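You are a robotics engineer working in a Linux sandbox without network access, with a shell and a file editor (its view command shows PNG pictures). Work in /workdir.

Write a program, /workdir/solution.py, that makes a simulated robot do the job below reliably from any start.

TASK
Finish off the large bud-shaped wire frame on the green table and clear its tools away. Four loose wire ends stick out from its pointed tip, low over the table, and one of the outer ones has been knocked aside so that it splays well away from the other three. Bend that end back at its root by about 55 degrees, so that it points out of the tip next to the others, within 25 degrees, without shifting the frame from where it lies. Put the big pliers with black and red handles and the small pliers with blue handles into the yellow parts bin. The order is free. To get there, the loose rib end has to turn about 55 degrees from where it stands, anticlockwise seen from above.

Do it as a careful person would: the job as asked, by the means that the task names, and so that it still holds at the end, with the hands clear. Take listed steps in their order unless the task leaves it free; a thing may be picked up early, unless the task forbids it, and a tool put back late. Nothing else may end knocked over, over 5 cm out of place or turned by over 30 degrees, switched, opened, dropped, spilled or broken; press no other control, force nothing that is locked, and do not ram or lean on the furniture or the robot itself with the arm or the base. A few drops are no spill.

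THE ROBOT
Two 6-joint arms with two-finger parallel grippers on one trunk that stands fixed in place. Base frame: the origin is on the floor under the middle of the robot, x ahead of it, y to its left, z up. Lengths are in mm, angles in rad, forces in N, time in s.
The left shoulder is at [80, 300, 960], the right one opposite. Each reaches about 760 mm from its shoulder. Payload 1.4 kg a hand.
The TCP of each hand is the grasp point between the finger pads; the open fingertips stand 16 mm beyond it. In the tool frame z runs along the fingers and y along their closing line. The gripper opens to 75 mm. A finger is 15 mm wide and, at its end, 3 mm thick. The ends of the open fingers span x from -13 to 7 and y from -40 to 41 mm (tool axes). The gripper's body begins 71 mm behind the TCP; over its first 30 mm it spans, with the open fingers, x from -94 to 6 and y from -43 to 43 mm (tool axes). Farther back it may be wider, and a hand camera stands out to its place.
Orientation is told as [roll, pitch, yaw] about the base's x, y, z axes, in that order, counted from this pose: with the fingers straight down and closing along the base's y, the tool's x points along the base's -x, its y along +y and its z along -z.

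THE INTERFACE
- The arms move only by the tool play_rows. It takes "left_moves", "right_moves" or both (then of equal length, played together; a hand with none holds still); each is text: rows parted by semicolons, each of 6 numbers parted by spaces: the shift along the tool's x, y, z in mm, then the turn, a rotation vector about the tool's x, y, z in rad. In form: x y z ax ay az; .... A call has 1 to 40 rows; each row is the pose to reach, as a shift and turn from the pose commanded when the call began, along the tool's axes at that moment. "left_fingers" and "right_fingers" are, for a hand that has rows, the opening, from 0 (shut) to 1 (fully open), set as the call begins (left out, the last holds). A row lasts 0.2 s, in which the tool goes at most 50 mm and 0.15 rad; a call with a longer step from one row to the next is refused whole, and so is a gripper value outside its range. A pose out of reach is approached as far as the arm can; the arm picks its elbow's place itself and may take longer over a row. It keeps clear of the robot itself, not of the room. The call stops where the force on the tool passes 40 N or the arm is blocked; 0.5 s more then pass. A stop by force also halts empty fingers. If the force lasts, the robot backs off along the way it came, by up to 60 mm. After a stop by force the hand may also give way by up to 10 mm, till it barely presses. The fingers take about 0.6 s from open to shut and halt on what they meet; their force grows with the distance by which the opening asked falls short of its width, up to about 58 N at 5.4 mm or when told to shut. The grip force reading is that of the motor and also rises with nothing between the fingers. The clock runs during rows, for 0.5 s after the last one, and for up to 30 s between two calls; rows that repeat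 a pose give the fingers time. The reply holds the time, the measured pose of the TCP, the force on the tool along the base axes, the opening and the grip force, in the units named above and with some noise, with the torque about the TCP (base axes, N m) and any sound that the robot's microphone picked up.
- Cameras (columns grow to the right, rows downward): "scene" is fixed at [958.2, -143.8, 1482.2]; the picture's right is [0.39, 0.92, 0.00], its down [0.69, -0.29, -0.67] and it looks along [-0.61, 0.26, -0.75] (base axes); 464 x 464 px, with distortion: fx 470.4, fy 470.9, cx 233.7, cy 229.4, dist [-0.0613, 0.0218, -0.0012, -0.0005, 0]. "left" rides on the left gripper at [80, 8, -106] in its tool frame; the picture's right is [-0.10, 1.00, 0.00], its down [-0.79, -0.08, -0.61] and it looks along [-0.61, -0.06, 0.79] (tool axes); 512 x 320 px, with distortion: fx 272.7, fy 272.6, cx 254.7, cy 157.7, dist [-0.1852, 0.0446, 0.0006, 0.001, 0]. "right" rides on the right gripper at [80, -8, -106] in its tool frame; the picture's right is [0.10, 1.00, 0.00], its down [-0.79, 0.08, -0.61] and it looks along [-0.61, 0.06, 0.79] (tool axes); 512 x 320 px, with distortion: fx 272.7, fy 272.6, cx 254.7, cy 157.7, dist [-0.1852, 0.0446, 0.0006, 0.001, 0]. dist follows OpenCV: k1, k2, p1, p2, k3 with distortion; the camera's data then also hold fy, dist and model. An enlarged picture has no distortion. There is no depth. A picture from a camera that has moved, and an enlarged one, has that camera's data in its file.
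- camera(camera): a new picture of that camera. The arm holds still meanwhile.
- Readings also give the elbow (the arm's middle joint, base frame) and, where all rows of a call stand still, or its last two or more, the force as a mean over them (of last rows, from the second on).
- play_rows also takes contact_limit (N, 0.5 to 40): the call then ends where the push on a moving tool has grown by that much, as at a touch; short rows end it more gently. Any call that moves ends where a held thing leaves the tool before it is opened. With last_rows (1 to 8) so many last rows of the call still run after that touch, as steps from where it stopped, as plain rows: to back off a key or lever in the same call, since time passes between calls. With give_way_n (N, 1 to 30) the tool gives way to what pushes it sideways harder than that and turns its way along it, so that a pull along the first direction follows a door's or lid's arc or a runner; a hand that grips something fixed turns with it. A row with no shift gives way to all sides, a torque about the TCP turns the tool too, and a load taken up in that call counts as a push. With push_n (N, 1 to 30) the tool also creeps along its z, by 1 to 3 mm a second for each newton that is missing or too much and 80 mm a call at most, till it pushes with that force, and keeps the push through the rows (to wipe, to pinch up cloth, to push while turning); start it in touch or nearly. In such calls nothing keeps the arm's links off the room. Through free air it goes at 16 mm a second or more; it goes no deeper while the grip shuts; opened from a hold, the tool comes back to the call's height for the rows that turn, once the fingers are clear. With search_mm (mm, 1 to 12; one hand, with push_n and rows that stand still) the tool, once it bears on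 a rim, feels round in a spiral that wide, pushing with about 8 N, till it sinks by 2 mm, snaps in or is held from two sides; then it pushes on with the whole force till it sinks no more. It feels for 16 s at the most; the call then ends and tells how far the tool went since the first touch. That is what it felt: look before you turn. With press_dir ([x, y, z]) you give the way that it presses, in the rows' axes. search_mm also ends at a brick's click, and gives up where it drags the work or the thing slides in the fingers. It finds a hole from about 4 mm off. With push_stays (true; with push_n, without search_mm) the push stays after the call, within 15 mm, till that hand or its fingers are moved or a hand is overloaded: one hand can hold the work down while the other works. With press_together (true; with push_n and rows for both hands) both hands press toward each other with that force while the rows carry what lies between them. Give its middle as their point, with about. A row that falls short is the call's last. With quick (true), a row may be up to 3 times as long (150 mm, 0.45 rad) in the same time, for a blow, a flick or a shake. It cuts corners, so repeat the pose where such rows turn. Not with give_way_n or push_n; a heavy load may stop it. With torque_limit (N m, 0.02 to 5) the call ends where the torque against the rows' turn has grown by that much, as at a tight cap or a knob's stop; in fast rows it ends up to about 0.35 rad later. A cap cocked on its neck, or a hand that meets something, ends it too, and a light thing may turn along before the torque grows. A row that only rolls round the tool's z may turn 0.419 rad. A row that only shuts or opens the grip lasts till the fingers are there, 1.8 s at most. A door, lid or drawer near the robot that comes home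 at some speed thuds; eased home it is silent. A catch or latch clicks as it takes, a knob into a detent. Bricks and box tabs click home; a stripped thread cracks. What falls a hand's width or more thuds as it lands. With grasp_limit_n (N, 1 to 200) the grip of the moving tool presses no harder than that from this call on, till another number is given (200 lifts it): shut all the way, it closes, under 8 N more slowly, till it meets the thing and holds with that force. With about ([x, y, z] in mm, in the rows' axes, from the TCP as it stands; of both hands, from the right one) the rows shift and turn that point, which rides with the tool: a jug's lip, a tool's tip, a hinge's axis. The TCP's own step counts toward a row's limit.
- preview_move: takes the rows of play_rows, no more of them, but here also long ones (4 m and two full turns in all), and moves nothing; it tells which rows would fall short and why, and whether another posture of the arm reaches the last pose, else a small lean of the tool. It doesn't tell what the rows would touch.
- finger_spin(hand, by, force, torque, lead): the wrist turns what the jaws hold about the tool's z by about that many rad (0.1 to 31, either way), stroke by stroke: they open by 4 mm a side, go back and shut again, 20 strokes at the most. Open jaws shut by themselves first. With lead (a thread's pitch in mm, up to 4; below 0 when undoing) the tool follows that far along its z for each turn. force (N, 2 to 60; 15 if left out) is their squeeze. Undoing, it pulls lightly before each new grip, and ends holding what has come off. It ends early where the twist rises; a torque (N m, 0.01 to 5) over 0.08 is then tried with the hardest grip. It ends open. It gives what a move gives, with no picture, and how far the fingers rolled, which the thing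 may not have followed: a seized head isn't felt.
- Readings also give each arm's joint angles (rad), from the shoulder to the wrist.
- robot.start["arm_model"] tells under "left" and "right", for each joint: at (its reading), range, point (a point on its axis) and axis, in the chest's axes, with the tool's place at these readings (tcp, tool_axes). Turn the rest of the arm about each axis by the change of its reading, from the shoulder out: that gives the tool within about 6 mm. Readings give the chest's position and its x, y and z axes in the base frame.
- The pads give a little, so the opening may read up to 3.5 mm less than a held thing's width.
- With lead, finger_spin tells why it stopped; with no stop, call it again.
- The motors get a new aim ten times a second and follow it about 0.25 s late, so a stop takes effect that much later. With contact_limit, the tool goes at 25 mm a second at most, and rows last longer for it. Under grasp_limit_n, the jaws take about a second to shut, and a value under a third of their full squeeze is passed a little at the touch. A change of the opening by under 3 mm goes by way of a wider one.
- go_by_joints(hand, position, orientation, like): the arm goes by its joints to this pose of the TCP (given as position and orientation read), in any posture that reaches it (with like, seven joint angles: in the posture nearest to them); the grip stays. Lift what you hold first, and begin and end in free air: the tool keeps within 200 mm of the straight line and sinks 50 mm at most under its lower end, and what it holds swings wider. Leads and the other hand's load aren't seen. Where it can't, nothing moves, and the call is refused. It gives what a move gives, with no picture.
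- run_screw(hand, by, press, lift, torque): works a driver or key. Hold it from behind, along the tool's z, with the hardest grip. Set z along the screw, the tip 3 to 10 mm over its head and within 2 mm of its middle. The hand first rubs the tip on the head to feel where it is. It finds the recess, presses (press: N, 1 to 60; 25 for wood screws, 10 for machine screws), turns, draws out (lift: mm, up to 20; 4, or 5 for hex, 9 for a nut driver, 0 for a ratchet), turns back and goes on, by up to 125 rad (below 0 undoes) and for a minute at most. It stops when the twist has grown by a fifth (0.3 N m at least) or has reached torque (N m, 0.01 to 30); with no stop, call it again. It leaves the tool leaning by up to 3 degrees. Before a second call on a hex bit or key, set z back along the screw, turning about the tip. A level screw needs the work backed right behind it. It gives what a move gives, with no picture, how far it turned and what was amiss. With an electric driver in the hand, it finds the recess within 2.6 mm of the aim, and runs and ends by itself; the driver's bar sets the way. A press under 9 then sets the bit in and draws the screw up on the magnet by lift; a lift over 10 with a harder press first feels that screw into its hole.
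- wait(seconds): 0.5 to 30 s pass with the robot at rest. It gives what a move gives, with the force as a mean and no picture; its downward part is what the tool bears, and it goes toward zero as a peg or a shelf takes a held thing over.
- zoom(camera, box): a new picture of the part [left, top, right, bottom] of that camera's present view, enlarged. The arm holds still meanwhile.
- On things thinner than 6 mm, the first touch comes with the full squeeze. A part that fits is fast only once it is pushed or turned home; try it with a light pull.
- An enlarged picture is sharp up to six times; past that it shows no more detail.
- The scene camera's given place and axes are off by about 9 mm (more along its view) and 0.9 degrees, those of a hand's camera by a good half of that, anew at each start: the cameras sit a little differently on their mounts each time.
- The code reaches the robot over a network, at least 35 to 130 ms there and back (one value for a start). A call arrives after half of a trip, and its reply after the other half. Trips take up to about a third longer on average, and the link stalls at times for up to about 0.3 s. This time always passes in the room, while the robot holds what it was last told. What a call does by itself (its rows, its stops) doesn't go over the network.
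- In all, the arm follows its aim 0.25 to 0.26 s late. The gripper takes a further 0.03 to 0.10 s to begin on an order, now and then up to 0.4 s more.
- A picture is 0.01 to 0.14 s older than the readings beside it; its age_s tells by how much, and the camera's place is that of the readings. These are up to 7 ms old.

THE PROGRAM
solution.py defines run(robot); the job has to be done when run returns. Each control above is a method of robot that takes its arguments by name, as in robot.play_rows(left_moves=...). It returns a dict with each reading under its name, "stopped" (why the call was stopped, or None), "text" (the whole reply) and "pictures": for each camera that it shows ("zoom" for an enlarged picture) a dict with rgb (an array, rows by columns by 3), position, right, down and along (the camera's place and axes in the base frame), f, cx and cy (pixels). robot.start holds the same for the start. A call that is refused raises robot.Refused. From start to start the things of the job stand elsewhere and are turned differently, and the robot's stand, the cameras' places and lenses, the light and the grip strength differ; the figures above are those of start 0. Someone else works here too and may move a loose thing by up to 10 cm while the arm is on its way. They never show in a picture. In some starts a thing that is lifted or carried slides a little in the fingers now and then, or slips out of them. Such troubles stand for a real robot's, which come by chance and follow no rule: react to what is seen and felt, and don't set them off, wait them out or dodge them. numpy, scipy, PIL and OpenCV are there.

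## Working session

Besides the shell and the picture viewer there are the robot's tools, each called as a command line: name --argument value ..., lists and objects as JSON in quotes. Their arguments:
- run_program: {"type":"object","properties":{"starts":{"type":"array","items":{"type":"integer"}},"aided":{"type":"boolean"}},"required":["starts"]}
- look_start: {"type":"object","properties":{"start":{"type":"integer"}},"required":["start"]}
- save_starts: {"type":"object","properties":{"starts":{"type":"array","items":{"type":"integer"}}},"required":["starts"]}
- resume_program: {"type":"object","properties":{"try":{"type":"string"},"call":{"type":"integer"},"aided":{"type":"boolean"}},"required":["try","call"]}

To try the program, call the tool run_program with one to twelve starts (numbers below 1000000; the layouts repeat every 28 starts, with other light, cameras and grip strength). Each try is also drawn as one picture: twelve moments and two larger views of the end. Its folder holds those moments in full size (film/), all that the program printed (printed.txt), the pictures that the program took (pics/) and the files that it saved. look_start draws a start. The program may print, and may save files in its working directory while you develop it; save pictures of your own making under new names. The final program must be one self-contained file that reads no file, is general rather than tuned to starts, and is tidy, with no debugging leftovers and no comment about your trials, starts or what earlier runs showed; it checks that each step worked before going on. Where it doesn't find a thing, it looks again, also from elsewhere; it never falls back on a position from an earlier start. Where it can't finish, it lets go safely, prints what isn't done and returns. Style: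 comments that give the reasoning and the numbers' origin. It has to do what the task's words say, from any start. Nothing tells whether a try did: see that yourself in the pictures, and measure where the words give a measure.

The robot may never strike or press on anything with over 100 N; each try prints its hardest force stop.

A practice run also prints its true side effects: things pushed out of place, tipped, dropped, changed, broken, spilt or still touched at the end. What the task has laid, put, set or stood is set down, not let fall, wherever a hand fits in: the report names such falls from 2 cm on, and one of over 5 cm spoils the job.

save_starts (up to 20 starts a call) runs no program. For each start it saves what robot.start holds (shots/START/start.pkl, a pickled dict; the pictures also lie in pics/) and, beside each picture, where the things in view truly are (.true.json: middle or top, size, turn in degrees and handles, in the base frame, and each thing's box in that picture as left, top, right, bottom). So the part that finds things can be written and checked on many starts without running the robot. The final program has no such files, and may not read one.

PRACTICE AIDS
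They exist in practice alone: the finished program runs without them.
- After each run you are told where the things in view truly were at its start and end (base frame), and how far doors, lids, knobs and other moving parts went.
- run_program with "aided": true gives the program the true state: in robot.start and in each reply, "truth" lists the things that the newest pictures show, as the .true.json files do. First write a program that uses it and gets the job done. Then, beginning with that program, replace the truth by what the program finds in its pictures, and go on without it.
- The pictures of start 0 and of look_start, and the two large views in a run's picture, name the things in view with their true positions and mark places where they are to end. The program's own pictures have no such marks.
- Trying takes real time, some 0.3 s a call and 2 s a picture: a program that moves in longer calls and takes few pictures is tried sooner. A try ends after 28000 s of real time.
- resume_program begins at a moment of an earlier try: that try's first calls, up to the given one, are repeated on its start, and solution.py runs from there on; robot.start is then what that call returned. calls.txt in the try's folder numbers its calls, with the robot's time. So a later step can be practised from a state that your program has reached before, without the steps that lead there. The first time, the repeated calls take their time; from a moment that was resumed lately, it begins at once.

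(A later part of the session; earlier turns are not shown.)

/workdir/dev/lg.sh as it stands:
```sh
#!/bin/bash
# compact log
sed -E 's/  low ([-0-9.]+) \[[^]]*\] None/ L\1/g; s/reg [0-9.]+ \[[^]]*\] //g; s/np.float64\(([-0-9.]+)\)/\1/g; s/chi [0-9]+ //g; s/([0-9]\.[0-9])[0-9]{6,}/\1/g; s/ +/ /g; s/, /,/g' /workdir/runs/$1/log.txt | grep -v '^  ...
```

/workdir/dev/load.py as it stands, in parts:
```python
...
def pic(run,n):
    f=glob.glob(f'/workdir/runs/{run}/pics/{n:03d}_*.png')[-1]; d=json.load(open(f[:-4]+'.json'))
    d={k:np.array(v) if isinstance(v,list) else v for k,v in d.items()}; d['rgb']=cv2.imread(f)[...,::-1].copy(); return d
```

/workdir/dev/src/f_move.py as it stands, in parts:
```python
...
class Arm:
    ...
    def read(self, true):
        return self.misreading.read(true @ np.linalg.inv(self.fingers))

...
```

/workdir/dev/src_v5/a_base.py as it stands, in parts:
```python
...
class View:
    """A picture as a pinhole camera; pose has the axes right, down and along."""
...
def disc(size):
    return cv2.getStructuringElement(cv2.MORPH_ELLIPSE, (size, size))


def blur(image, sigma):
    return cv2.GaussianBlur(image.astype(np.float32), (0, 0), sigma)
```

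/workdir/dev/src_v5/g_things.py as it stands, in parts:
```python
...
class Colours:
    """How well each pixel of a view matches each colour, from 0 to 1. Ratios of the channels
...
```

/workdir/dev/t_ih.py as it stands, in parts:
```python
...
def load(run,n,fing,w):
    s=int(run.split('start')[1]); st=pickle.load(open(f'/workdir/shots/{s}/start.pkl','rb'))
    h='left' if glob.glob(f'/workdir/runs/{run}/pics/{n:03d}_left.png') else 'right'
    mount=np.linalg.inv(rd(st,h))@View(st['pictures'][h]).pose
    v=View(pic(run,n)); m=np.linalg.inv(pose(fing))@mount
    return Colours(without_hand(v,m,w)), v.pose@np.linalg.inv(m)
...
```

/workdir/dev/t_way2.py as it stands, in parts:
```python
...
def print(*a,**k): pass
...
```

```bash
cd /workdir; dev/lg.sh 045_start1021 200 | grep -v "^see\|^pick\|^width\|^survey\|^fingers\|^scene" | head -50; echo; echo =====; dev/lg.sh 045_start1022 420 | tail -32
```

```text
bin 0.149 0.190 True [ 290. -218. 720.] 0 mandrel 0.057 [376. 485.] 
bin 0.033 0.134 False [ 280. -134. 725.] 179 bin 0.022 0.133 True [ 282. -131. 722.] 180 
plans [0,6,8,108,1233,3,1213,10] left -1.0 [0.29,0.0,-0.96] bring_to_bin False
in hand [0.88,0.81,0.35,0.57] spread 0.03 [ 0.2 0.1 -1.6 3.3 -1.2 4.2] 16.0 {'comb': (287,159,773,-100,0),'smal': (334,339,727,-150,0),'part': (292,-140,782,-180,0)}
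placing 0.0 [-26. 4. 13.] lean 2
in hand [0.86,0.8,0.36,0.58] spread 0.06 [-2.1 0.1 -0.2 2.9 -1.3 5. ] 16.0 {'comb': (319,-107,867,-89,2),'smal': (334,339,727,-150,0),'part': (292,-140,782,-180,0)}
bin 0.181 [ 242. -105. 732.] bin 0.211 [ 245. -109. 732.] Trouble: the parts bin isn't where it was.
 L4.7 L8.4 L6.1 L6.2 L5.7 L1.4 eased 1.0 [-4.4 1.9 7.2]
laid {'comb': (287,154,728,-94,0),'smal': (334,339,727,-150,0),'part': (292,-140,782,-180,0)}
bin 0.128 0.354 True [ 285. -117. 720.] 178 mandrel 0.052 [377. 491.] 
bin 0.047 0.143 True [ 278. -118. 722.] 179 
plans [0,9,6,106,1198,3,1190,10] left -1.0 [0.2,0.0,-0.98] bring_to_bin False
in hand [0.92,0.9,0.38,0.54] spread 0.09 [ 0.3 -1.9 -1.2 6.5 -1.9 0.6] 16.0 {'comb': (283,158,775,-95,0),'smal': (334,339,727,-150,0),'part': (292,-140,782,-180,0)}
placing 0.0 [-25. 4. 14.] lean 2
in hand [0.96,0.93,0.37,0.57] spread 0.10 [ 0.6 0.5 -1.6 4.3 -1.6 3.2] 16.0 {'comb': (315,-105,871,-87,6),'smal': (334,339,727,-150,0),'part': (292,-140,782,-180,0)}
bin 0.240 [ 280. -130. 722.] Trouble: the parts bin isn't where it was.
 L9.3 L7.4 L7.8 L4.7 L1.5 eased 0.8 [-4.6 2.6 9.3]
laid {'comb': (282,154,728,-92,0),'smal': (334,339,727,-150,0),'part': (292,-140,782,-180,0)}
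bin 0.118 0.303 True [ 288. -120. 720.] 176 mandrel 0.061 [375. 490.] 
bin 0.047 0.113 True [ 276. -124. 725.] 179 
plans [0,8,3,35,1187,3,1181,6] left -1.0 [0.16,0.0,-0.99] bring_to_bin False
plans [0,11,6,47,1178,2,1182,9] left -1.0 [0.19,0.0,-0.98] bring_to_bin False
in hand [0.92,0.89,0.39,0.48] spread 0.11 [-2.6 0.6 -1.1 -0.4 -1.7 5.1] 16.1 {'comb': (280,158,774,-92,0),'smal': (334,339,727,-150,0),'part': (292,-140,782,-180,0)}
placing 0.4 [-31. 4. 14.] lean 2
in hand [0.96,0.89,0.42,0.52] spread 0.12 [-0.1 -1.3 -0.7 2.9 -2. 1.8] 16.1 {'comb': (322,-112,868,-83,4),'smal': (334,339,727,-150,0),'part': (292,-140,782,-180,0)}
bin 0.213 [237. -88. 732.] bin 0.228 [237. -84. 732.] Trouble: the parts bin isn't where it was.
 L9.9 L7.4 L8.8 L2.7 eased 0.5 [-3.2 1.8 2.4]
laid {'comb': (283,156,728,-89,0),'smal': (334,339,727,-150,0),'part': (292,-140,782,-180,0)}
bin 0.122 0.326 True [ 288. -140. 720.] 179 mandrel 0.056 [380. 477.] 
bin 0.142 0.217 True [ 285. -138. 722.] 179 
plans [0,11,2,33,1173,2,1158,6] left -1.0 [0.16,0.0,-0.99] bring_to_bin False
in hand [0.9,0.88,0.51,0.46] spread 0.02 [-0.7 -0.5 -2.8 0.8 -0.7 2.1] 15.9 {'comb': (283,159,775,-89,0),'smal': (334,339,727,-150,0),'part': (292,-140,782,-180,0)}
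placing 0.0 [-25. 4. 13.] lean 2
in hand [0.94,0.9,0.51,0.43] spread 0.05 [-0. -1.3 -0.9 2.9 -2. 0.3] 15.9 {'comb': (319,-108,868,-88,3),'smal': (334,339,727,-150,0),'part': (292,-140,782,-180,0)}
bin 0.245 [ 245. -103. 732.] bin 0.194 [ 245. -118. 732.] Trouble: the parts bin isn't where it was.
 L7.3 L6.8 L7.1 L6.4 L0.8 eased 0.8 [-0.4 0.1 4.6]
laid {'comb': (285,160,729,-89,0),'smal': (334,339,727,-150,0),'part': (292,-140,782,-180,0)}
bin 0.106 0.291 True [ 282. -118. 720.] 179 mandrel 0.061 [375. 490.] 
bin 0.033 0.128 True [ 277. -121. 724.] 179 
plans [0,9,3,28,1174,3,1159,8] left -1.0 [0.16,0.0,-0.99] bring_to_bin False
in hand [0.88,0.81,0.37,0.49] spread 0.06 [ 1.5 0.4 -1.1 3.4 -1.6 3.8] 16.0 {'comb': (282,165,774,-90,0),'smal': (334,339,727,-150,0),'part': (292,-140,782,-180,0)}
placing 0.0 [-24. 4. 13.] lean 3
in hand [0.94,0.9,0.38,0.49] spread 0.07 [-1.2 -0.3 -1.3 5.2 -1.6 3.2] 16.0 {'comb': (312,-107,871,-89,2),'smal': (334,339,727,-150,0),'part': (292,-140,782,-180,0)}
bin 0.189 [ 284. -134. 726.] bin 0.219 [ 283. -134. 726.] Trouble: the parts bin isn't where it was.
 L8.6 L9.5 L8.4 L4.4 L1.4 eased 1.2 [-4.5 0.6 9. ]
laid {'comb': (281,159,728,-87,0),'smal': (334,339,727,-150,0),'part': (292,-140,782,-180,0)}
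bin 0.140 0.337 True [ 281. -117. 720.] 180 mandrel 0.062 [375. 490.] 
bin 0.037 0.154 True [ 276. -121. 724.] 178 
plans [0,24,1,23,1160,3,1145,6] left -1.0 [0.14,0.0,-0.99] bring_to_bin False
in hand [0.86,0.83,0.36,0.42] spread 0.02 [ 1.6 -0.1 -1.5 6.5 -1.7 2.7] 15.6 {'comb': (277,159,774,-89,0),'smal': (334,339,727,-150,0),'part': (292,-140,782,-180,0)}

=====
see [1.49] spread 0.10 [403. 387. 727.] -160 mandrel 0.091 [517. 495.] tight 0.0 0.0 L7.6 L7.3 L8.0 L4.6 L0.4 eased 0.7 [ 0.6 -0.3 3.3]
pick gone 27.8 {'comb': (407,-151,732,91,0),'smal': (386,372,727,-157,0),'part': (401,-143,782,-180,0)}
width 12.4 52.7 26.9
in hand [1.13,1.11,0.92,0.79] spread 0.08 [-0.3 1.5 1.4 4.5 -1.2 -1. ] 12.1 {'comb': (407,-151,732,91,0),'smal': (378,369,772,-156,0),'part': (401,-143,782,-180,0)}
placing 4.6 [-22. -9. 18.] lean -8
in hand [1.51,1.51,1.27,1.01] spread 0.10 [ 1.8 4.5 -0.1 -0.6 -0.1 -5.6] 12.3 {'comb': (407,-151,732,91,0),'smal': (428,-120,875,97,8),'part': (401,-143,782,-180,0)}
bin 0.013 [ 418. -139. 724.] hover [ 2.9 -1.9 1.6 -8.5 2.9 8.9] believed [-30.4 -30.5 147.2]
 d [-1 1 -1] d [ 1 -1 4] d [2 0 6] d [1 1 4] d [ 1 -1 4] d [ 1 -2 6] d [-1 2 -2] L14.8 L2.5 eased 3.0 [-8.3 11. -2.2]
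above the floor [ 3.8 -6.9 24.1] {'comb': (407,-151,732,91,0),'smal': (421,-147,770,97,11),'part': (401,-143,782,-180,0)}
see [1.11,1.27] spread 0.07 [ 443. -132. 752.] 93 shape [-0.7 -0.9 0.6] [2.6 4.6]
MOVED raised wire end tip (596.0,157.0,987.0,None) (597.0,158.0,987.0,None) 340.3 ['bend','bend','hold','grip']
MOVED large wire frame (687.0,84.0,870.0,180.0) (688.0,84.0,870.0,180.0) 340.3 ['bend','bend','hold','grip']
held 6.4 17.1 [ 1.3 -0.9 1.5]
plan 31 deg price 15.9 [ 20. 34. -27.] [33.8 7.8 0.4 0.8]
shape [ 0. -0.2 0.8] [2.7 4.1 4.3 3.1]
 in [ 1. 0.7 -0.8] {'': (0.0,681,-71,756)}
 [ 6. -11. -2.] {'': (0.2,681,-71,756)}
 [ 3. 0. -2.] {'': (15.4,681,-71,756)}
 [-1. 4. 0.] {'': (26.4,681,-71,756),'middle': -4.0}
 [ 2. 4. -0.] {'': (31.3,681,-71,756),'middle': -13.1}
 out [ -6.5 0.7 -15.4]
shape [ 31.4 -12.3 1.3] [4.3 4.6]
end {'': (31.3,681,-71,756),'middle': -13.1}
plan 26 deg price 5.6 [-24. 43. -19.] [0. 5.5 0.6 0.9]
shape [ 31.5 -13.6 1.2] [4.2 4.9 2.3 1.4]
 in [0.2 1.3 2.6] {'': (31.3,681,-71,756),'middle': -13.1}
 [ 5. -7. -3.] {'': (32.2,681,-71,756),'middle': -13.2}
 [ 2. -1. 0.] {'': (46.5,681,-71,756),'middle': -13.2}
 [ 2. -0. 1.] {'middle': -13.1}
 back 3.0 3.2 back 2.6 3.2 back 2.8 3.2 back 1.8 3.2 out [-0.5 -0.7 2.5]
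shape [ 54.1 -12.6 1.3] [6.4 5.2]
end {'middle': -13.1}
```

```bash
cd /workdir; dev/lg.sh 045_start1022 520 | head -26; grep -n "^bin 0.[12].*Trouble\|^bin 0.0.*hover" runs/045_start1021/log.txt | cut -c1-120; ls runs/045_start1021/pics | grep png | head -60 | tr '\n' ' '; cat dev/mont.py
```

```text
scene share 0.37
bin 0.041 0.114 True [ 409. -130. 714.] 180 mandrel 0.068 [509. 488.] 
survey [697. 97.] [([409.0,-130.0],180),([509.0,488.0],-20),([342.0,130.0],88),([403.0,384.0],-160)]
fingers [ 7.9 2.8 -6.2] 0.74
fingers [-2.9 1.3 2. ] 0.81
bin 0.049 0.111 True [ 413. -119. 719.] 179 
see [1.94] spread 0.04 [339. 128. 729.] 88 mandrel 0.059 [506. 490.] 
plans [16,5,6,2,90,1080,5,1115] left 1.0 [-0.39,0.0,-0.92] bring_to_bin False
see [1.6] spread 0.04 [348. 119. 727.] 88 mandrel 0.477 [ 794. -502.] tight 0.0 0.0 
see [1.45] spread 0.06 [348. 119. 726.] 88 tight 0.0 0.0 L9.8 L8.9 L3.3 L0.4 eased 0.6 [-1.4 1.1 5.1]
pick gone 22.4 {'comb': (322,115,728,89,0),'smal': (386,372,727,-157,0),'part': (401,-140,782,-180,0)}
width 15.6 53.4 22.6
in hand [1.48,1.45,1.2,1.02] spread 0.00 [-0.7 -1.5 2.3 10.8 1.6 4.7] 15.6 {'comb': (320,123,774,89,0),'smal': (386,372,727,-157,0),'part': (401,-140,782,-180,0)}
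placing 5.1 [-12. 2. 17.] lean -2
in hand [1.46,1.43,1.24,1.06] spread 0.02 [-0.2 0.8 1.3 6.4 0.4 -0.9] 15.6 {'comb': (396,-114,866,92,5),'smal': (386,372,727,-157,0),'part': (401,-140,782,-180,0)}
bin 0.007 [ 425. -136. 720.] hover [ 2.3 -0.5 -0.7 10.1 -11.9 6.1] believed [ -0.1 -34.9 149.9]
 d [ 3 -3 -1] d [ 3 -2 -14] d [ 2 -5 3] d [ 5 -7 4] d [ 3 -13 -14] d [ 7 -9 4] d [ 5 -7 -2] d [ 5 -6 3] d [ 3 -4 -14]
MOVED parts bin (401.0,-140.0,782.0,180.0) (401.0,-141.0,782.0,180.0) 151.0 ['bring_to_bin','set_in_bin','descend','glide']
 d [ 3 -5 1] L-1.2
MOVED parts bin (401.0,-141.0,782.0,180.0) (401.0,-142.0,782.0,180.0) 153.6 ['set_in_bin','descend','lower','glide']
 L13.3 L7.5
MOVED parts bin (401.0,-142.0,782.0,180.0) (401.0,-143.0,782.0,180.0) 155.9 ['set_in_bin','descend','lower','glide']
 L11.1 L1.0 eased 0.7 [-2.9 3.6 -3.2]
above the floor [ 0.2 -0.4 3.5] {'comb': (407,-151,735,91,3),'smal': (386,372,727,-157,0),'part': (401,-143,782,-180,0)}
see [0.34,0.63,0.62] spread 0.05 [ 440. -147. 742.] 90 
see [1.51,1.79] spread 0.05 [ 422. -141. 727.] 90 
19:bin 0.181 [ 242. -105.  732.] bin 0.211 [ 245. -109.  732.] Trouble: the parts bin isn't where it was.
38:bin 0.240 [ 280. -130.  722.] Trouble: the parts bin isn't where it was.
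65:bin 0.213 [237. -88. 732.] bin 0.228 [237. -84. 732.] Trouble: the parts bin isn't where it was.
84:bin 0.245 [ 245. -103.  732.] bin 0.194 [ 245. -118.  732.] Trouble: the parts bin isn't where it was.
103:bin 0.189 [ 284. -134.  726.] bin 0.219 [ 283. -134.  726.] Trouble: the parts bin isn't where it was.
122:bin 0.228 [ 280. -134.  727.] Trouble: the parts bin isn't where it was.
141:bin 0.234 [ 283. -129.  729.] bin 0.251 [237. -96. 732.] Trouble: the parts bin isn't where it was.
160:bin 0.202 [ 285. -130.  727.] Trouble: the parts bin isn't where it was.
179:bin 0.280 [ 237. -103.  732.] Trouble: the parts bin isn't where it was.
000_left.png 000_right.png 000_scene.png 001_scene.png 002_zoom.png 006_zoom.png 008_zoom.png 011_zoom.png 015_zoom.png 020_zoom.png 022_zoom.png 025_zoom.png 028_zoom.png 033_zoom.png 036_right.png 040_zoom.png 042_right.png 047_zoom.png 050_left.png 057_zoom.png 060_left.png 064_left.png 078_left.png 084_left.png 104_scene.png 105_zoom.png 109_zoom.png 112_zoom.png 117_zoom.png 120_zoom.png 125_zoom.png 127_right.png 132_zoom.png 134_left.png 141_zoom.png 144_left.png 148_left.png 161_left.png 166_left.png 182_scene.png 183_zoom.png 187_zoom.png 190_zoom.png 195_zoom.png 199_zoom.png 203_zoom.png 205_right.png 210_zoom.png 212_left.png 219_zoom.png 222_left.png 225_left.png 238_left.png 244_zoom.png 246_left.png 249_left.png 261_left.png 267_left.png 282_scene.png 283_zoom.png import sys,cv2,numpy as np,glob
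d=sys.argv[1]; cols=int(sys.argv[2]); k=float(sys.argv[3]); ims=[]
for n in sys.argv[4:]:
    f=glob.glob(f'{d}/{n}*')[0] if n.endswith('g') else glob.glob(f'{d}/pics/{int(n):03d}_*.png')[0]
    im=cv2.imread(f); im=cv2.resize(im,(int(512*k),int(320*k))) if im.shape[1]>im.shape[0] else cv2.copyMakeBorder(cv2.resize(im,(int(320*k),)*2),0,0,0,int(512*k)-int(320*k),0)
    cv2.putText(im,n,(3,14),0,.5,(255,255,0)); ims.append(im)
while len(ims)%cols: ims.append(ims[0]*0)
cv2.imwrite('/workdir/viz/a.png',np.vstack([np.hstack(ims[i:i+cols]) for i in range(0,len(ims),cols)]))
```

```bash
cd /workdir; rm -f viz/a.png; cat > /tmp/c.py <<'E'
exec(open('/workdir/dev/load.py').read())
rows=[]
for n in (1,42,84,166):
    v=View(pic('045_start1021',n)); c=Colours(v)
    ims=[v.rgb[...,::-1]]+[cv2.cvtColor((m*255).astype(np.uint8),cv2.COLOR_GRAY2BGR) for m in (c.yellow,c.behind)]
    rows.append(np.hstack([cv2.resize(i,(460,288)) for i in ims]))
cv2.imwrite('/workdir/viz/a.png',np.vstack(rows))
E
python3 /tmp/c.py
```

```text
(no output)
```

View /workdir/viz/a.png

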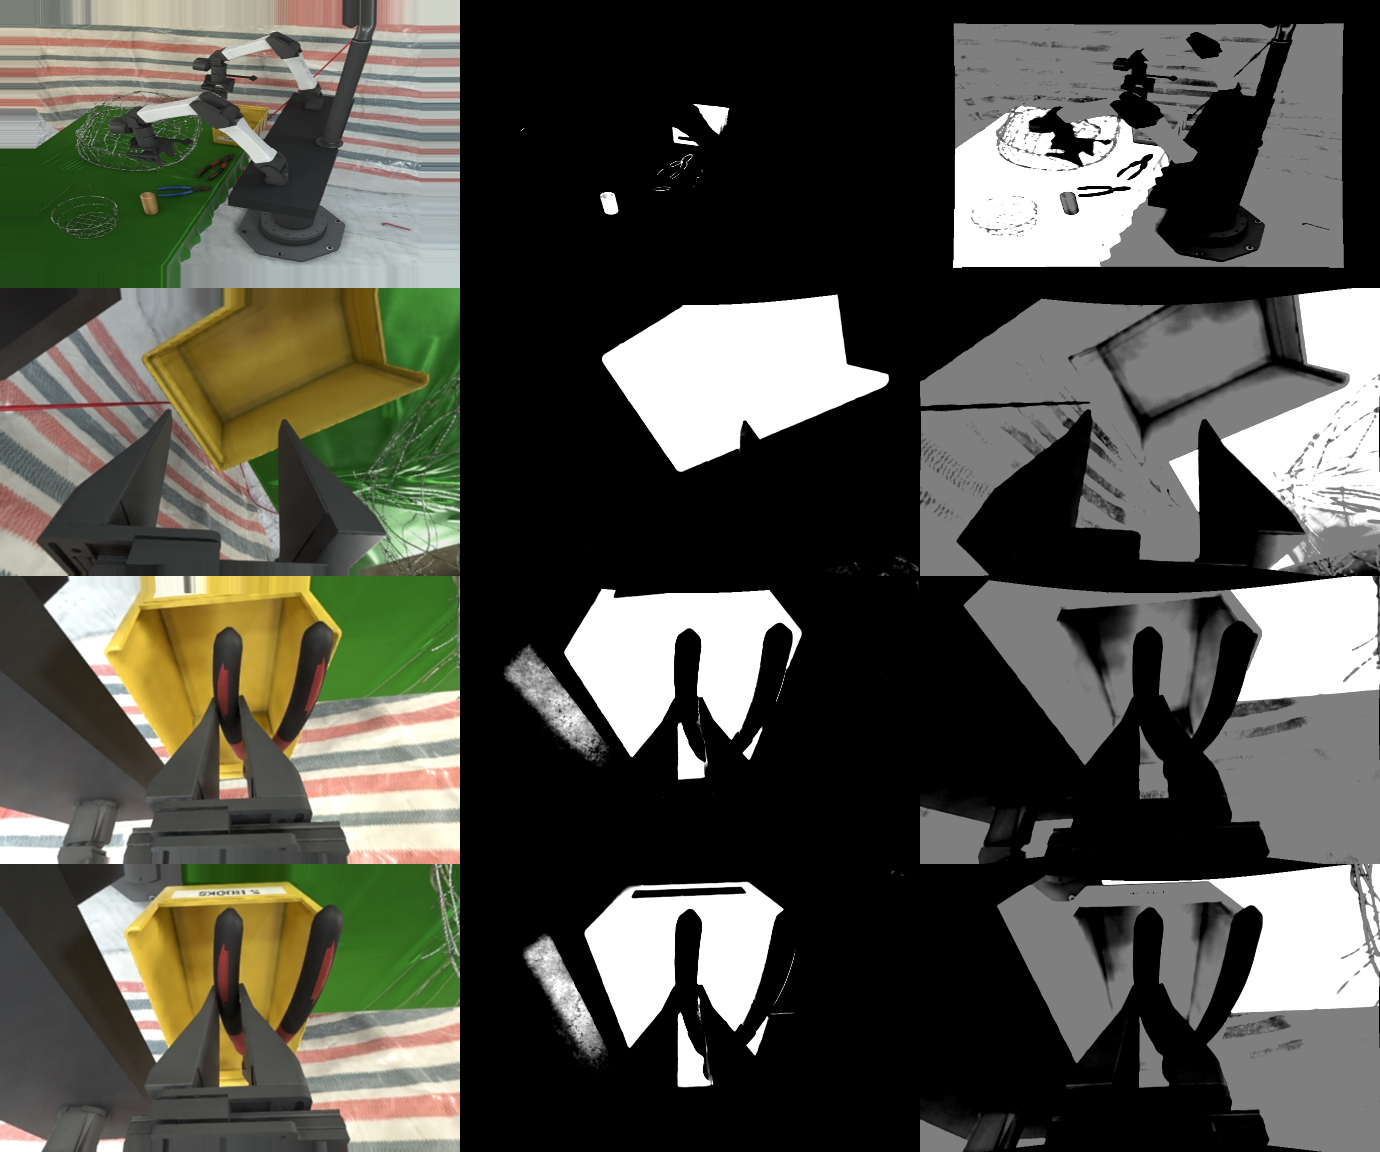

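```bash
cd /workdir; cat > /tmp/c.py <<'E'
exec(open('/workdir/dev/load.py').read())
import os
def stats(run,n):
    v=View(pic(run,n)); c=Colours(v)
    m=cv2.morphologyEx((c.yellow>0.5).astype(np.uint8),cv2.MORPH_OPEN,disc(3)); k,l,st,_=cv2.connectedComponentsWithStats(m)
    o=[]
    b=blur(v.rgb,0.8)+3; g90=np.percentile(b[...,1][v.valid],90)
    for j in 1+np.argsort(-st[1:,4])[:3]:
        if st[j,4]>1500:
            p=b[l==j]; o.append((int(st[j,4]),np.percentile(p[:,0]-p[:,2],[1,5,50,99]).round().astype(int).tolist(),np.percentile(p[:,2]/p[:,0],[5,50,95]).round(2).tolist()))
    return int(g90),o
for n in (84,166,267): print(n,stats('045_start1021',n))
rng=np.random.default_rng(0)
for run in sorted(os.listdir('runs')):
    if run[:3] in('034','037','040','045') and '1008' not in run:
        fs=[f for f in sorted(glob.glob(f'runs/{run}/pics/*.png')) if 'zoom' not in f and '000' not in f]
        res=[]
        for f in rng.choice(fs,min(len(fs),14),replace=False):
            n=int(os.path.basename(f).split('_')[0]); g,o=stats(run,n)
            if o and o[0][0]>8000: res.append((o[0][1][1],n,g,o[0]))
        if res: print(run,min(res))
E
OMP_NUM_THREADS=1 timeout 500 python3 /tmp/c.py
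```

```text
84 (248, [(88938, [30, 82, 134, 173], [0.16, 0.27, 0.43]), (10975, [15, 15, 18, 21], [0.61, 0.65, 0.67]), (3671, [19, 34, 123, 166], [0.28, 0.35, 0.59])])
166 (214, [(73914, [27, 75, 124, 165], [0.16, 0.27, 0.48]), (11263, [14, 15, 17, 20], [0.6, 0.63, 0.67]), (5373, [17, 33, 128, 161], [0.27, 0.33, 0.59])])
267 (223, [(94250, [27, 73, 120, 159], [0.16, 0.25, 0.42]), (16138, [13, 14, 17, 19], [0.61, 0.64, 0.67]), (4444, [14, 30, 124, 153], [0.27, 0.35, 0.59])])
034_start34 (4, 308, 171, (8906, [3, 4, 8, 19], [0.56, 0.62, 0.66]))
034_start38 (23, 284, 191, (14560, [21, 23, 27, 32], [0.54, 0.56, 0.64]))
034_start48 (23, 243, 169, (356635, [13, 23, 100, 142], [0.18, 0.31, 0.54]))
034_start52 (5, 262, 248, (27356, [3, 5, 10, 15], [0.42, 0.56, 0.65]))
034_start55 (20, 376, 202, (8543, [17, 20, 31, 38], [0.54, 0.58, 0.64]))
037_start57 (26, 133, 235, (15013, [23, 26, 33, 39], [0.57, 0.59, 0.66]))
037_start58 (14, 104, 99, (451461, [8, 14, 74, 151], [0.03, 0.15, 0.46]))
037_start65 (23, 123, 170, (450198, [13, 23, 112, 155], [0.1, 0.29, 0.62]))
037_start68 (15, 108, 93, (450777, [8, 15, 76, 99], [0.11, 0.2, 0.59]))
037_start82 (5, 442, 224, (10301, [3, 5, 14, 16], [0.5, 0.63, 0.67]))
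040_start1011 (23, 187, 222, (17909, [20, 23, 34, 41], [0.5, 0.54, 0.62]))
040_start1012 (17, 137, 229, (8375, [15, 17, 23, 36], [0.6, 0.66, 0.67]))
040_start1013 (33, 146, 223, (65819, [23, 33, 49, 60], [0.5, 0.57, 0.61]))
040_start1015 (22, 67, 196, (13617, [16, 22, 31, 38], [0.52, 0.55, 0.66]))
040_start1016 (22, 184, 175, (8371, [16, 22, 43, 54], [0.39, 0.46, 0.61]))
045_start1019 (23, 129, 228, (12037, [21, 23, 31, 39], [0.53, 0.55, 0.66]))
045_start1021 (40, 823, 251, (23221, [31, 40, 51, 79], [0.42, 0.49, 0.59]))
045_start1022 (31, 131, 208, (10219, [24, 31, 50, 72], [0.36, 0.49, 0.61]))
045_start1025 (29, 364, 228, (9367, [23, 29, 44, 51], [0.45, 0.5, 0.63]))
045_start1026 (33, 135, 190, (29093, [28, 33, 48, 69], [0.5, 0.55, 0.61]))
045_start1027 (33, 169, 170, (111506, [16, 33, 96, 125], [0.14, 0.25, 0.53]))
```

```bash
cd /workdir; grep -h "stopped in" runs/045_start1022/moves.txt | cut -c1-700; dev/lg.sh 045_start1022 300 | grep -n "STOP\|stopped" ; for s in 1019 1025; do echo == $s; dev/lg.sh 045_start$s 260 | grep "plans\|MOVED\|Trouble\|above the\|WAY\|^plan \|^end\|placing"; done
```

```text
['right', 387.8, 3, [0.0584, 1.4668, 0.5863, 0.4498, 1.0208, -0.144], [0.0567, 1.5649, 0.3882, 0.5679, 1.0147, -0.1597], [0.0447, 1.5191, 0.4995, 0.4917, 1.048, -0.1646], [0.003, 0.0099, -0.0025, 0.005, -0.006, -0.0038], [2.1853, 4.2888, -0.1759], [-25.8, 0.3, 5.2], 'stopped in row 3 (right hand): the force on the tool passed its limit at 40 N (the readings are from after the stop); the commanded pose is now the measured one']
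['right', 388.6, 4, [0.0447, 1.5191, 0.4995, 0.4917, 1.048, -0.1646], [0.0645, 1.4559, 0.5915, 0.4627, 1.0105, -0.1469], [0.0459, 1.5502, 0.5167, 0.5104, 1.049, -0.1629], [0.0, 0.0, 0.0, 0.0, 0.0, 0.0], [9.8741, 8.3166, 29.4458], [8.9, -1.0, -4.2], 'stopped in row 1 (right hand): the force on the tool passed its limit at 40 N (the readings are from after the stop); the commanded pose is now the measured one']
== 1019
plans [2,7,101,109,1177,1061,1167,1061] left -1.0 [0.37,0.0,-0.93] bring_to_bin False
plans [316,1242,332,1226,1261,1261,1261,1261,324,364,23,489,26,1279,1279,1279] left -1 [0.53,-0.15,-0.83] drag_to [[526.0,236.0],[446.0,230.0]]
plans [317,1245,336,1229,1261,1261,1261,1261,326,359,23,489,26,1279,1279,1279] left -1 [0.55,-0.16,-0.82] drag_to [[526.0,233.0],[450.0,229.0]]
plans [0,85,105,106,1061,1061,1065,1061] left -1.0 [0.32,0.0,-0.95] bring_to_bin False
placing 47.7 [-30. 14. 31.] lean 2
plans [0,6,112,120,1061,1061,1117,1061] left -1.0 [0.33,0.0,-0.94] bring_to_bin False
placing 22.6 [-34. 9. 23.] lean 2
placing 1.0 [-35. 5. 14.] lean 2
MOVED parts bin (420.0,-39.0,782.0,180.0) (421.0,-41.0,782.0,180.0) 450.2 ['bring_to_bin','set_in_bin','descend','glide']
MOVED parts bin (421.0,-41.0,782.0,180.0) (421.0,-42.0,782.0,179.0) 451.4 ['bring_to_bin','set_in_bin','descend','glide']
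MOVED parts bin (421.0,-42.0,782.0,179.0) (421.0,-43.0,782.0,179.0) 452.5 ['bring_to_bin','set_in_bin','descend','glide']
MOVED parts bin (421.0,-43.0,782.0,179.0) (422.0,-46.0,782.0,179.0) 455.1 ['set_in_bin','descend','lower','glide']
MOVED parts bin (422.0,-46.0,782.0,179.0) (424.0,-49.0,782.0,180.0) 456.4 ['set_in_bin','descend','lower','glide']
above the floor [ 4.3 -6.9 -4.1] {'comb': (467,-55,733,-87,3),'smal': (395,515,727,120,0),'part': (424,-49,782,180,0)}
plans [0,0,0,0,1061,1061,1061,1061] left -1.0 [0.19,0.0,-0.98] bring_to_bin False
placing 0.0 [-21. 14. 12.] lean 3
WAY 50 
above the floor [ 1.6 -3.2 12.2] {'comb': (466,-55,732,-86,0),'smal': (449,-54,745,-95,4),'part': (424,-49,782,180,0)}
MOVED raised wire end tip (615.0,257.0,987.0,None) (614.0,257.0,987.0,None) 653.8 ['bend','bend','hold','grip']
plan 22 deg price 23.2 [-32. 1. -32.] [47. 0.4 1.3 0.6]
MOVED large wire frame (706.0,184.0,870.0,180.0) (706.0,185.0,870.0,181.0) 704.3 ['bend','bend','review','go']
MOVED large wire frame (706.0,185.0,870.0,181.0) (705.0,185.0,870.0,181.0) 708.4 ['bend','bend','review','go']
end {'': (18.8,701,30,756)}
MOVED large wire frame (705.0,185.0,870.0,181.0) (705.0,186.0,870.0,181.0) 765.0 ['bend','bend','review','go']
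end {'': (36.7,700,31,756),'tip': -1.9}
plan 12 deg price 4.4 [-28. 26. -1.] [0. 7. 0.3 0.2]
end {'': (42.9,700,31,756),'tip': -2.3}
== 1025
plans [0,82,3,113,1076,4,1070,1006] left -1.0 [0.32,0.0,-0.95] bring_to_bin False
plans [160,1386,164,1406,162,198,1221,1221,169,171,17,143,17,17,119,20] right -1 [0.05,0.03,-1.0] drag_to [[450.0,105.0],[442.0,106.0]]
plans [0,1246,2,1157,1027,7,1061,1061] left -1.0 [0.33,0.0,-0.94] bring_to_bin False
Trouble: the big pliers slipped out of the hand.
plans [0,1239,1,1170,1,3,1061,1061] left -1.0 [0.33,0.0,-0.94] bring_to_bin False
Trouble: the big pliers slipped out of the hand.
plans [0,1230,1,1165,0,2,1061,1061] right -1.0 [-0.01,0.0,-1.0] bring_to_bin False
Trouble: the big pliers slipped out of the hand.
plans [0,1217,1,1146,1,2,105,99] left -1.0 [0.33,0.0,-0.95] bring_to_bin False
placing 0.2 [-25. 4. 16.] lean 3
above the floor [ 1. -4.6 12.3] {'comb': (450,-169,738,-89,6),'smal': (360,374,727,93,0),'part': (420,-163,782,180,0)}
plans [1,15,1,19,1061,1156,1061,1211] left -1.0 [0.39,0.0,-0.92] bring_to_bin False
placing 0.7 [-20. -7. 17.] lean 6
above the floor [ 3.1 -7.6 15.6] {'comb': (449,-169,732,-90,0),'smal': (447,-165,751,-92,7),'part': (420,-163,782,180,0)}
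MOVED raised wire end tip (615.0,133.0,987.0,None) (616.0,134.0,987.0,None) 835.3 ['bend','bend','hold','grip']
MOVED large wire frame (706.0,60.0,870.0,180.0) (707.0,60.0,870.0,180.0) 835.3 ['bend','bend','hold','grip']
plan 22 deg price 20.4 [ 19. 32. -31.] [44.1 11. 0.3 0.6]
end {'': (14.5,700,-95,756)}
plan 17 deg price 6.8 [ -8. 24. -28.] [0. 6.2 0.3 0.1]
MOVED large wire frame (707.0,60.0,870.0,180.0) (708.0,60.0,870.0,180.0) 960.2 ['bend','bend','review','go']
end {'': (25.3,701,-95,756)}
plan 18 deg price 2.7 [-14. 27. -16.] [0. 5.5 0.5 0.8]
end {'': (37.7,701,-95,756),'tip': -2.1}
plan 18 deg price 1.8 [-26. 33. -5.] [0. 5.8 0.4 0.7]
end {'': (51.8,702,-95,756),'tip': -2.5}
```

```bash
cd /workdir/dev; cat src/h_bend.py; dev=1; grep -n "38[0-9]\.[0-9], " ../runs/045_start1022/moves.txt | cut -c1-330 | head -14
```

```text
# ---------------------------------------------------------------- bending the wire end

PAD_POINT = np.array([-7.0, 0.0, 0.0])  # 11 mm or more inside every edge of the pad
# The end is to turn by 55 degrees, give or take 25. It springs back by about 4.
GOAL_TURN, ENOUGH_TURN, SPRING_BACK = np.radians([53, 43, 4])
# Where the left hand takes the thick hoop, between two ribs, and the hoop's direction there.
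HOOP, HOOP_WAY = np.array([-206.0, 48.0, 158.0]), unit(np.array([0.05, -0.72, 0.69]))


def finger_thickness(z):
    """It grows from under 3 mm at the tip, which is at z = 16 in the tool's axes."""
    return 6 - 0.21 * z


def pad_axes(shape):
    """Axes of a pad that lies flat against the wire's last link, square to its path: x down the
    hinge, y against the push, z towards the root."""
    corners = end_corners(shape)
    way = unit(corners[3] - corners[2])
    push = unit(np.cross(HINGE, way))
    return np.array([np.cross(push, way), -push, -way]).T


def touch(shape, axes, depth, shut):
    """Lay the +y finger's pad against the wire, its middle that deep along it from the tip; of shut
    fingers it is the other one's back. For each of the tool's axes: the TCP's place if the
    fingers were shut, and the gap that the wire takes up."""
    corners = end_corners(shape)
    middle = corners[3] + np.outer(depth, pad_axes(shape)[:, 2])
    wire = (along_line(corners[:0:-1], 2) - middle[:, None]) @ axes + PAD_POINT
    x, y, z = np.moveaxis(wire, -1, 0)
    y = y + shut[:, None] * finger_thickness(z)
    y = np.where((x < 6) & (z < 17) & (x > z - 24), y, np.nan)  # within the pad's three edges
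    behind = np.nanmax(y, 1) + 1
    return middle - axes @ PAD_POINT + behind[:, None] * axes[:, :, 1], behind - np.nanmin(y, 1) + 1


def stroke_poses(frame, shape, sweep, choices, steps):
    """A choice is the pad's dip towards the table, the fingers' swivel in its plane, the wire's
    slant to it half way, the gap, the depth, and the ways in and out. Gives the poses, with one
    32 mm off in free air at either end, and what speaks against each choice: a push more than
    30 degrees askew, from which the wire would slide off, less than 10 mm to spare on either side
    of it, or less than 10 mm of depth, as the hand may be off by half of that."""
    dip, swivel, slant, gap, depth, *ways = choices.T
    pad = pad_axes(shape + X * sweep / 2) @ turn(Z, dip)
    axes = pad @ turn(X, slant) @ turn(Y, swivel)
    back = axes[:, :, 1]
    places, taken = map(np.array, zip(*(touch(shape + X * share * sweep, axes, depth, gap == 0)
                                        for share in np.linspace(0, 1, steps))))
    places = places - gap[:, None] / 2 * back
    spare = np.where(gap == 0, 20, gap - taken.max(0))
    first, last = places[[0, -1]] + np.clip(spare / 2, 0, 10)[:, None] * back
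    way_in, way_out = (-(pad @ turn(Y, -way))[:, :, 0] * 32 for way in ways)
    places = np.array([first + way_in, first, *places[1:], last, last + way_out])
    askew = np.arccos(np.cos(dip) * np.cos(np.abs(slant) + sweep / 2))
    against = (askew / 0.55) ** 4 + short_of(spare, 20, 3.5) + ((10 - depth) / 5) ** 2
    return frame @ pose(places, axes), against


def from_neat_ends(frame, poses, gap):
    """How near the fingers come to the other ends, which could slip between HAND's balls."""
    ends = carry(frame, wire_points(NEAT_ENDS, 5)[0])
    x, y, z = np.moveaxis(carry(np.linalg.inv(poses), ends), -1, 0)
    y = np.abs(y) - gap[:, None] / 2
    outside = x - 6, z - 16, 0.7 * (z - 26 - x), -y, y - finger_thickness(z)
    return np.max(outside, 0).min((0, 2))


def plan_stroke(arm, shape, sweep):
    """The best choice for stroke_poses, with the fingers shut or on both sides of the wire, and its
    price. The tip is close to the table, the bin and the arm's limits, so room is scarce: the arm
    is to have 22 mm of it, and the fingers 13 from the other ends."""
    frame = arm.room.frame

    def cost(choices):
        poses, against = stroke_poses(frame, shape, sweep, choices, 3)
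        able = np.flatnonzero((arm.reach(poses[2]) > 0.04) & (against < 60))
        able = able[arm.reach(poses[:, able]).min(0) > 0.04] if len(able) else able
        room = np.full(len(choices), -99.0)
        if len(able):
            poses, gaps = poses[:, able], choices[able, 3]
            room[able] = arm.roominess(poses, gaps).min(0)
            against[able] += 8 * np.maximum(0.3 - arm.reach(poses).min(0), 0)
            against[able] += short_of(from_neat_ends(frame, poses, gaps), 13, 1.5)
        return against + short_of(room, 22, 4)
    plans = [search(cost, [-0.7, 0, -0.7, least, 0, 0, 0], [0.7, 1.4, 0.7, most, 14, 1.4, 1.4],
                    3000, 8) for least, most in ((0, 0), (14, 50))]
    return min(plans, key=lambda plan: plan[1])


def fit_shape(sights, usual, low, high):
    """The shape of the splayed end, with a turn between low and high, that best meets the wires
    in these views; and for each view, how much of it shows there (1 at the most). A point counts
    by the length that it shows, and not at all in front of a rib or where the cloth is hidden.
    A quarter of a fit is taken as chance, and the kinks rather stay as they usually are."""
    ribs = [cKDTree(unit(WIRE - camera[:3, 3])) for _, camera in sights]

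    def evidence(shapes):
        corners = end_corners(shapes)
        links = np.diff(corners, axis=1)[:, 1:, None]
        points = (corners[:, 1:3, None] + links * np.linspace(0.08, 0.96, 9)[:, None])
        ways, points = unit(links + 0 * points).reshape(-1, 3), points.reshape(-1, 3)
        for (wires, camera), known in zip(sights, ribs):
            seen, fit, _, _ = wires.match(points, ways, camera, 1.2)
            rays = unit(points - camera[:3, 3])
            seen &= known.query(rays, distance_upper_bound=0.01)[0] > 0.01
            shown = seen * np.linalg.norm(np.cross(rays, ways), axis=1)
            yield (shown * (fit - 0.25) / 0.75).reshape(len(shapes), -1).mean(1)

    def cost(shapes):
        return 1.2 * np.abs(shapes - usual)[:, 1:].sum(1) - sum(evidence(shapes))
    shape, _ = search(cost, np.r_[low, usual[1:] - 0.3], np.r_[high, usual[1:] + 0.3], 8000)
    return shape, np.ravel(list(evidence(shape[None])))


class Holder:
    """Holds the light frame by a hoop with the left hand, or bending would drag it along."""

    def __init__(self, eye):
        self.eye, self.arm = eye, eye.arm
        # The fingers close across the hoop, and lean by 35 degrees to come from outside the frame.
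        across = unit(np.cross(HOOP_WAY, X))
        axes = np.array([-HOOP_WAY, np.cross(across, HOOP_WAY), -across]).T @ turn(X, -0.61)
        self.grip = eye.room.frame @ pose(HOOP - axes @ [-3, 0, 4], axes)

    def hold(self):
        """Come in by three halts, each with a look that corrects the arm."""
        arm, grip = self.arm, self.grip
        arm.grip(26)  # narrow enough for the meshes on either side of the hoop
        seen = 0
        for stand in grip @ pose(np.outer([170, 110, 45], -Z)):
            if arm.clearance(stand) > 10:
                arm.go(stand, 25)
                seen += bool(self.eye.study(around(grip[:3, 3], 80), 0.6))
        if not seen:
            raise Trouble("the frame's hoop isn't where it was")
        arm.settle(grip @ pose(-30 * Z))
        arm.in_frame = True
        arm.glide(grip, step=5)
        arm.settle(grip, 1.5)
        arm.grip(0, grasp_limit_n=15)  # gently: the hoop only has to stay between the pads
        print("held", arm.reading("grip_width"), arm.reading("grasp_force"), twist_between(grip, arm.pose)[3:])  # DBG
        self.check()

    def check(self):
        """The hoop is a bundle of wires about 6 mm thick."""
        arm = self.arm
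        arm.rest()
        if not 1.5 < arm.reading("grip_width") < 14 or apart(arm.pose, self.grip) > 15:
            raise Trouble("the left hand doesn't hold the frame's hoop")


class Bender:
    """Bends the splayed end back with the right hand."""

    def __init__(self, eye):
        self.eye, self.arm, self.room = eye, eye.arm, eye.room
        self.target = carry(self.room.frame, TIP)[0]
        self.stands, self.sights = [], []

    def study(self):
        sight = self.eye.study(around(self.target, 55), 0.4)
        if sight:
            self.sights.append(sight)
        return sight

    def measure(self, less, more):
        """Find the end's shape in the sights, turned at most that much less or more than before."""
        usual = self.room.end
        shape, shares = fit_shape(self.sights, usual, usual[0] - less, usual[0] + more)
        print("shape", np.degrees(shape), shares * 10)  # DBG
        if shares.sum() < 0.25:
            raise Trouble("the splayed wire end can't be made out")
        self.room.end = shape

    def review(self, less, more):
        """Look from two sides; if possible from the last stands, as the arm is well known there."""
        self.sights = []
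        self.stands.reverse()
        for stand in self.stands[:]:
            self.arm.go(stand, 30)
            if not self.study():
                self.stands = []
        if len(self.stands) < 2:
            self.stands = []
            for stand in self.eye.stands(self.target, (240, 320), 35, 0.58, 6):
                if self.study():
                    self.stands.append(stand)
                if len(self.stands) == 2:
                    break
        if len(self.sights) < 2:
            raise Trouble("the frame's tip can't be seen from two sides")
        self.measure(less, more)

    def plan(self):
        """All of the rest in one stroke, or a half or a third of it, which may leave more room."""
        shape, self.room.end = self.room.end, None
        left = GOAL_TURN - shape[0]
        sweeps = [left / k + SPRING_BACK for k in (1, 2, 3) if k == 1 or left / k > np.radians(8)]
        plans = [(*plan_stroke(self.arm, shape, sweep), sweep) for sweep in sweeps]
        self.room.end = shape
        # Each stroke that it takes is priced at 4; a price of 60 means no room at all.
        choice, price, sweep = min(plans, key=lambda plan: plan[1] + 4 * left / plan[2])
        print("plan %.0f deg price %.1f" % (np.degrees(sweep), price), np.degrees(choice[:3]).round(), choice[3:])  # DBG
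        if price > 60:
            raise Trouble("the right hand has no room at the wire end")
        return choice[None], sweep

    def stroke(self):
        """Push the end round its root with the flat of a finger; returns by how much at most."""
        arm, room = self.arm, self.room
        choice, sweep = self.plan()
        arm.grip(choice[0, 3])
        # Come in by two halts, each with a look at the frame that corrects the arm.
        entry = stroke_poses(room.frame, room.end, sweep, choice, 3)[0][0, 0]
        halts = pose(entry[:3, 3] + 45 * unit(DICE.normal(size=(200, 3))), entry[:3, :3])
        arm.go(halts[np.argmax(arm.roominess(halts) - 100 * (arm.reach(halts) < 0.03))], 25)
        seen = bool(self.study())
        arm.go(entry, 15, step=8)
        if not self.study() and not seen:
            raise Trouble("the frame doesn't show from close by")
        self.measure(0.06, 0.06)
        steps = 2 + int(sweep * 70 / 4)  # 4 mm apart, 70 mm from the root
        poses = stroke_poses(room.frame, room.end, sweep, choice, steps)[0][:, 0]
        entry, first, *push, last, away = poses
        arm.settle(entry)
        arm.settle(nudged(entry, twist_between(entry, first) / 3))
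        arm.glide(first, step=4)
        print(" in", twist_between(first, arm.pose)[3:], state(arm.robot))  # DBG
        if apart(arm.pose, first) < 8:  # or else the fingers have landed on something
            self.push(np.array(push), sweep)
            arm.glide(last, step=6)
        else:
            away, sweep = entry, 0
        arm.glide(away, step=8)
        print("   out", twist_between(arm.pose, away)[3:])  # DBG
        room.end = room.end + X * sweep
        return sweep

    def push(self, poses, sweep):
        """The soft arm falls behind by some 25 mm before the wire yields, so each call starts
        from where the hand has got to. Much more means that it is caught on something else."""
        arm, lag = self.arm, np.zeros(6)
        for rows in np.array_split(poses, int(sweep / np.radians(9)) + 1) + 2 * [poses[-1:]]:
            stopped = arm.play(arm.read(np.r_[rows, rows[-1:]]))
            lag += twist_between(arm.pose, rows[-1])
            print("   ", twist_between(arm.pose, rows[-1])[3:].round(), state(arm.robot))  # DBG
            if stopped or np.linalg.norm(lag[3:]) > 55 or apart(arm.pose, poses[-1]) < 3.5:
                break
        # Take the push off in quarters, till the hand follows freely.
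        for _ in range(0 if stopped else 4):
            goal = nudged(arm.pose, -lag / 4)
            arm.glide(goal, step=6)
            print("   back", apart(arm.pose, goal).round(1), np.linalg.norm(lag[3:] / 4).round(1), end="")  # DBG
            if apart(arm.pose, goal) < 0.3 * np.linalg.norm(lag[3:] / 4):
                break

    def bend(self, holder):
        """Measure and push by turns. The first look allows for any turn from -0.2 to 1.3."""
        self.review(self.room.end[0] + 0.2, 1.3 - self.room.end[0])
        for _ in range(6):
            if self.room.end[0] > ENOUGH_TURN:
                return
            if not holder.arm.in_frame:
                holder.hold()
            holder.check()
            self.review(self.stroke() + 0.1, 0.3)
            print("end", state(self.arm.robot))  # DBG
        if self.room.end[0] <= ENOUGH_TURN:
            raise Trouble("the wire end doesn't stay bent")
111:['right', 380.7, 3, [0.1011, 1.2713, 0.87, 0.3288, 0.9942, -0.0914], [0.1033, 1.2621, 0.8721, 0.3247, 0.9893, -0.0865], [0.1043, 1.2604, 0.8739, 0.3289, 0.9858, -0.0884], [0.003, 0.0058, 0.007, -0.005, -0.006, 0.005], [0.6355, -0.1392, 0.3169], [-2.8, 0.2, -0.8], None]
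112:['right', 382.6, 7, [0.1043, 1.2604, 0.8739, 0.3289, 0.9858, -0.0884], [0.1261, 1.2746, 0.9249, 0.2321, 0.9765, -0.0537], [0.1274, 1.2823, 0.9113, 0.2382, 0.9738, -0.0502], [0.002, -0.0132, 0.0052, -0.005, -0.0025, 0.005], [-1.0164, -0.7215, 0.7846], [2.0, -0.5, 1.4], None]
113:['right', 384.0, 4, [0.1274, 1.2823, 0.9113, 0.2382, 0.9738, -0.0502], [0.0975, 1.3509, 0.7979, 0.3181, 0.9928, -0.0958], [0.113, 1.3505, 0.8051, 0.3119, 1.0154, -0.0785], [0.0017, 0.0073, 0.007, -0.005, -0.0032, 0.0015], [6.4309, -10.9738, -1.3338], [-9.4, 1.6, 2.3], None]
114:['right', 385.4, 4, [0.113, 1.3505, 0.8051, 0.3119, 1.0154, -0.0785], [0.0787, 1.406, 0.6959, 0.3894, 1.0031, -0.1246], [0.0772, 1.3892, 0.7263, 0.3813, 1.0151, -0.1273], [-0.003, 0.0151, -0.007, 0.005, -0.006, -0.005], [3.3888, 0.0571, -1.964], [-10.2, 1.1, 2.3], None]
115:['right', 386.6, 3, [0.0772, 1.3892, 0.7263, 0.3813, 1.0151, -0.1273], [0.0672, 1.4615, 0.5908, 0.4545, 1.0092, -0.1428], [0.0584, 1.4668, 0.5863, 0.4498, 1.0208, -0.144], [-0.0016, 0.0151, -0.007, 0.005, -0.006, -0.0023], [-1.2532, 4.0528, 0.106], [-15.4, 0.1, 3.9], None]
116:['right', 387.8, 3, [0.0584, 1.4668, 0.5863, 0.4498, 1.0208, -0.144], [0.0567, 1.5649, 0.3882, 0.5679, 1.0147, -0.1597], [0.0447, 1.5191, 0.4995, 0.4917, 1.048, -0.1646], [0.003, 0.0099, -0.0025, 0.005, -0.006, -0.0038], [2.1853, 4.2888, -0.1759], [-25.8, 0.3, 5.2], 'stopped in row 3 (right hand): the force on the tool passe
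117:['right', 388.6, 4, [0.0447, 1.5191, 0.4995, 0.4917, 1.048, -0.1646], [0.0645, 1.4559, 0.5915, 0.4627, 1.0105, -0.1469], [0.0459, 1.5502, 0.5167, 0.5104, 1.049, -0.1629], [0.0, 0.0, 0.0, 0.0, 0.0, 0.0], [9.8741, 8.3166, 29.4458], [8.9, -1.0, -4.2], 'stopped in row 1 (right hand): the force on the tool passed its limit at 40 
```

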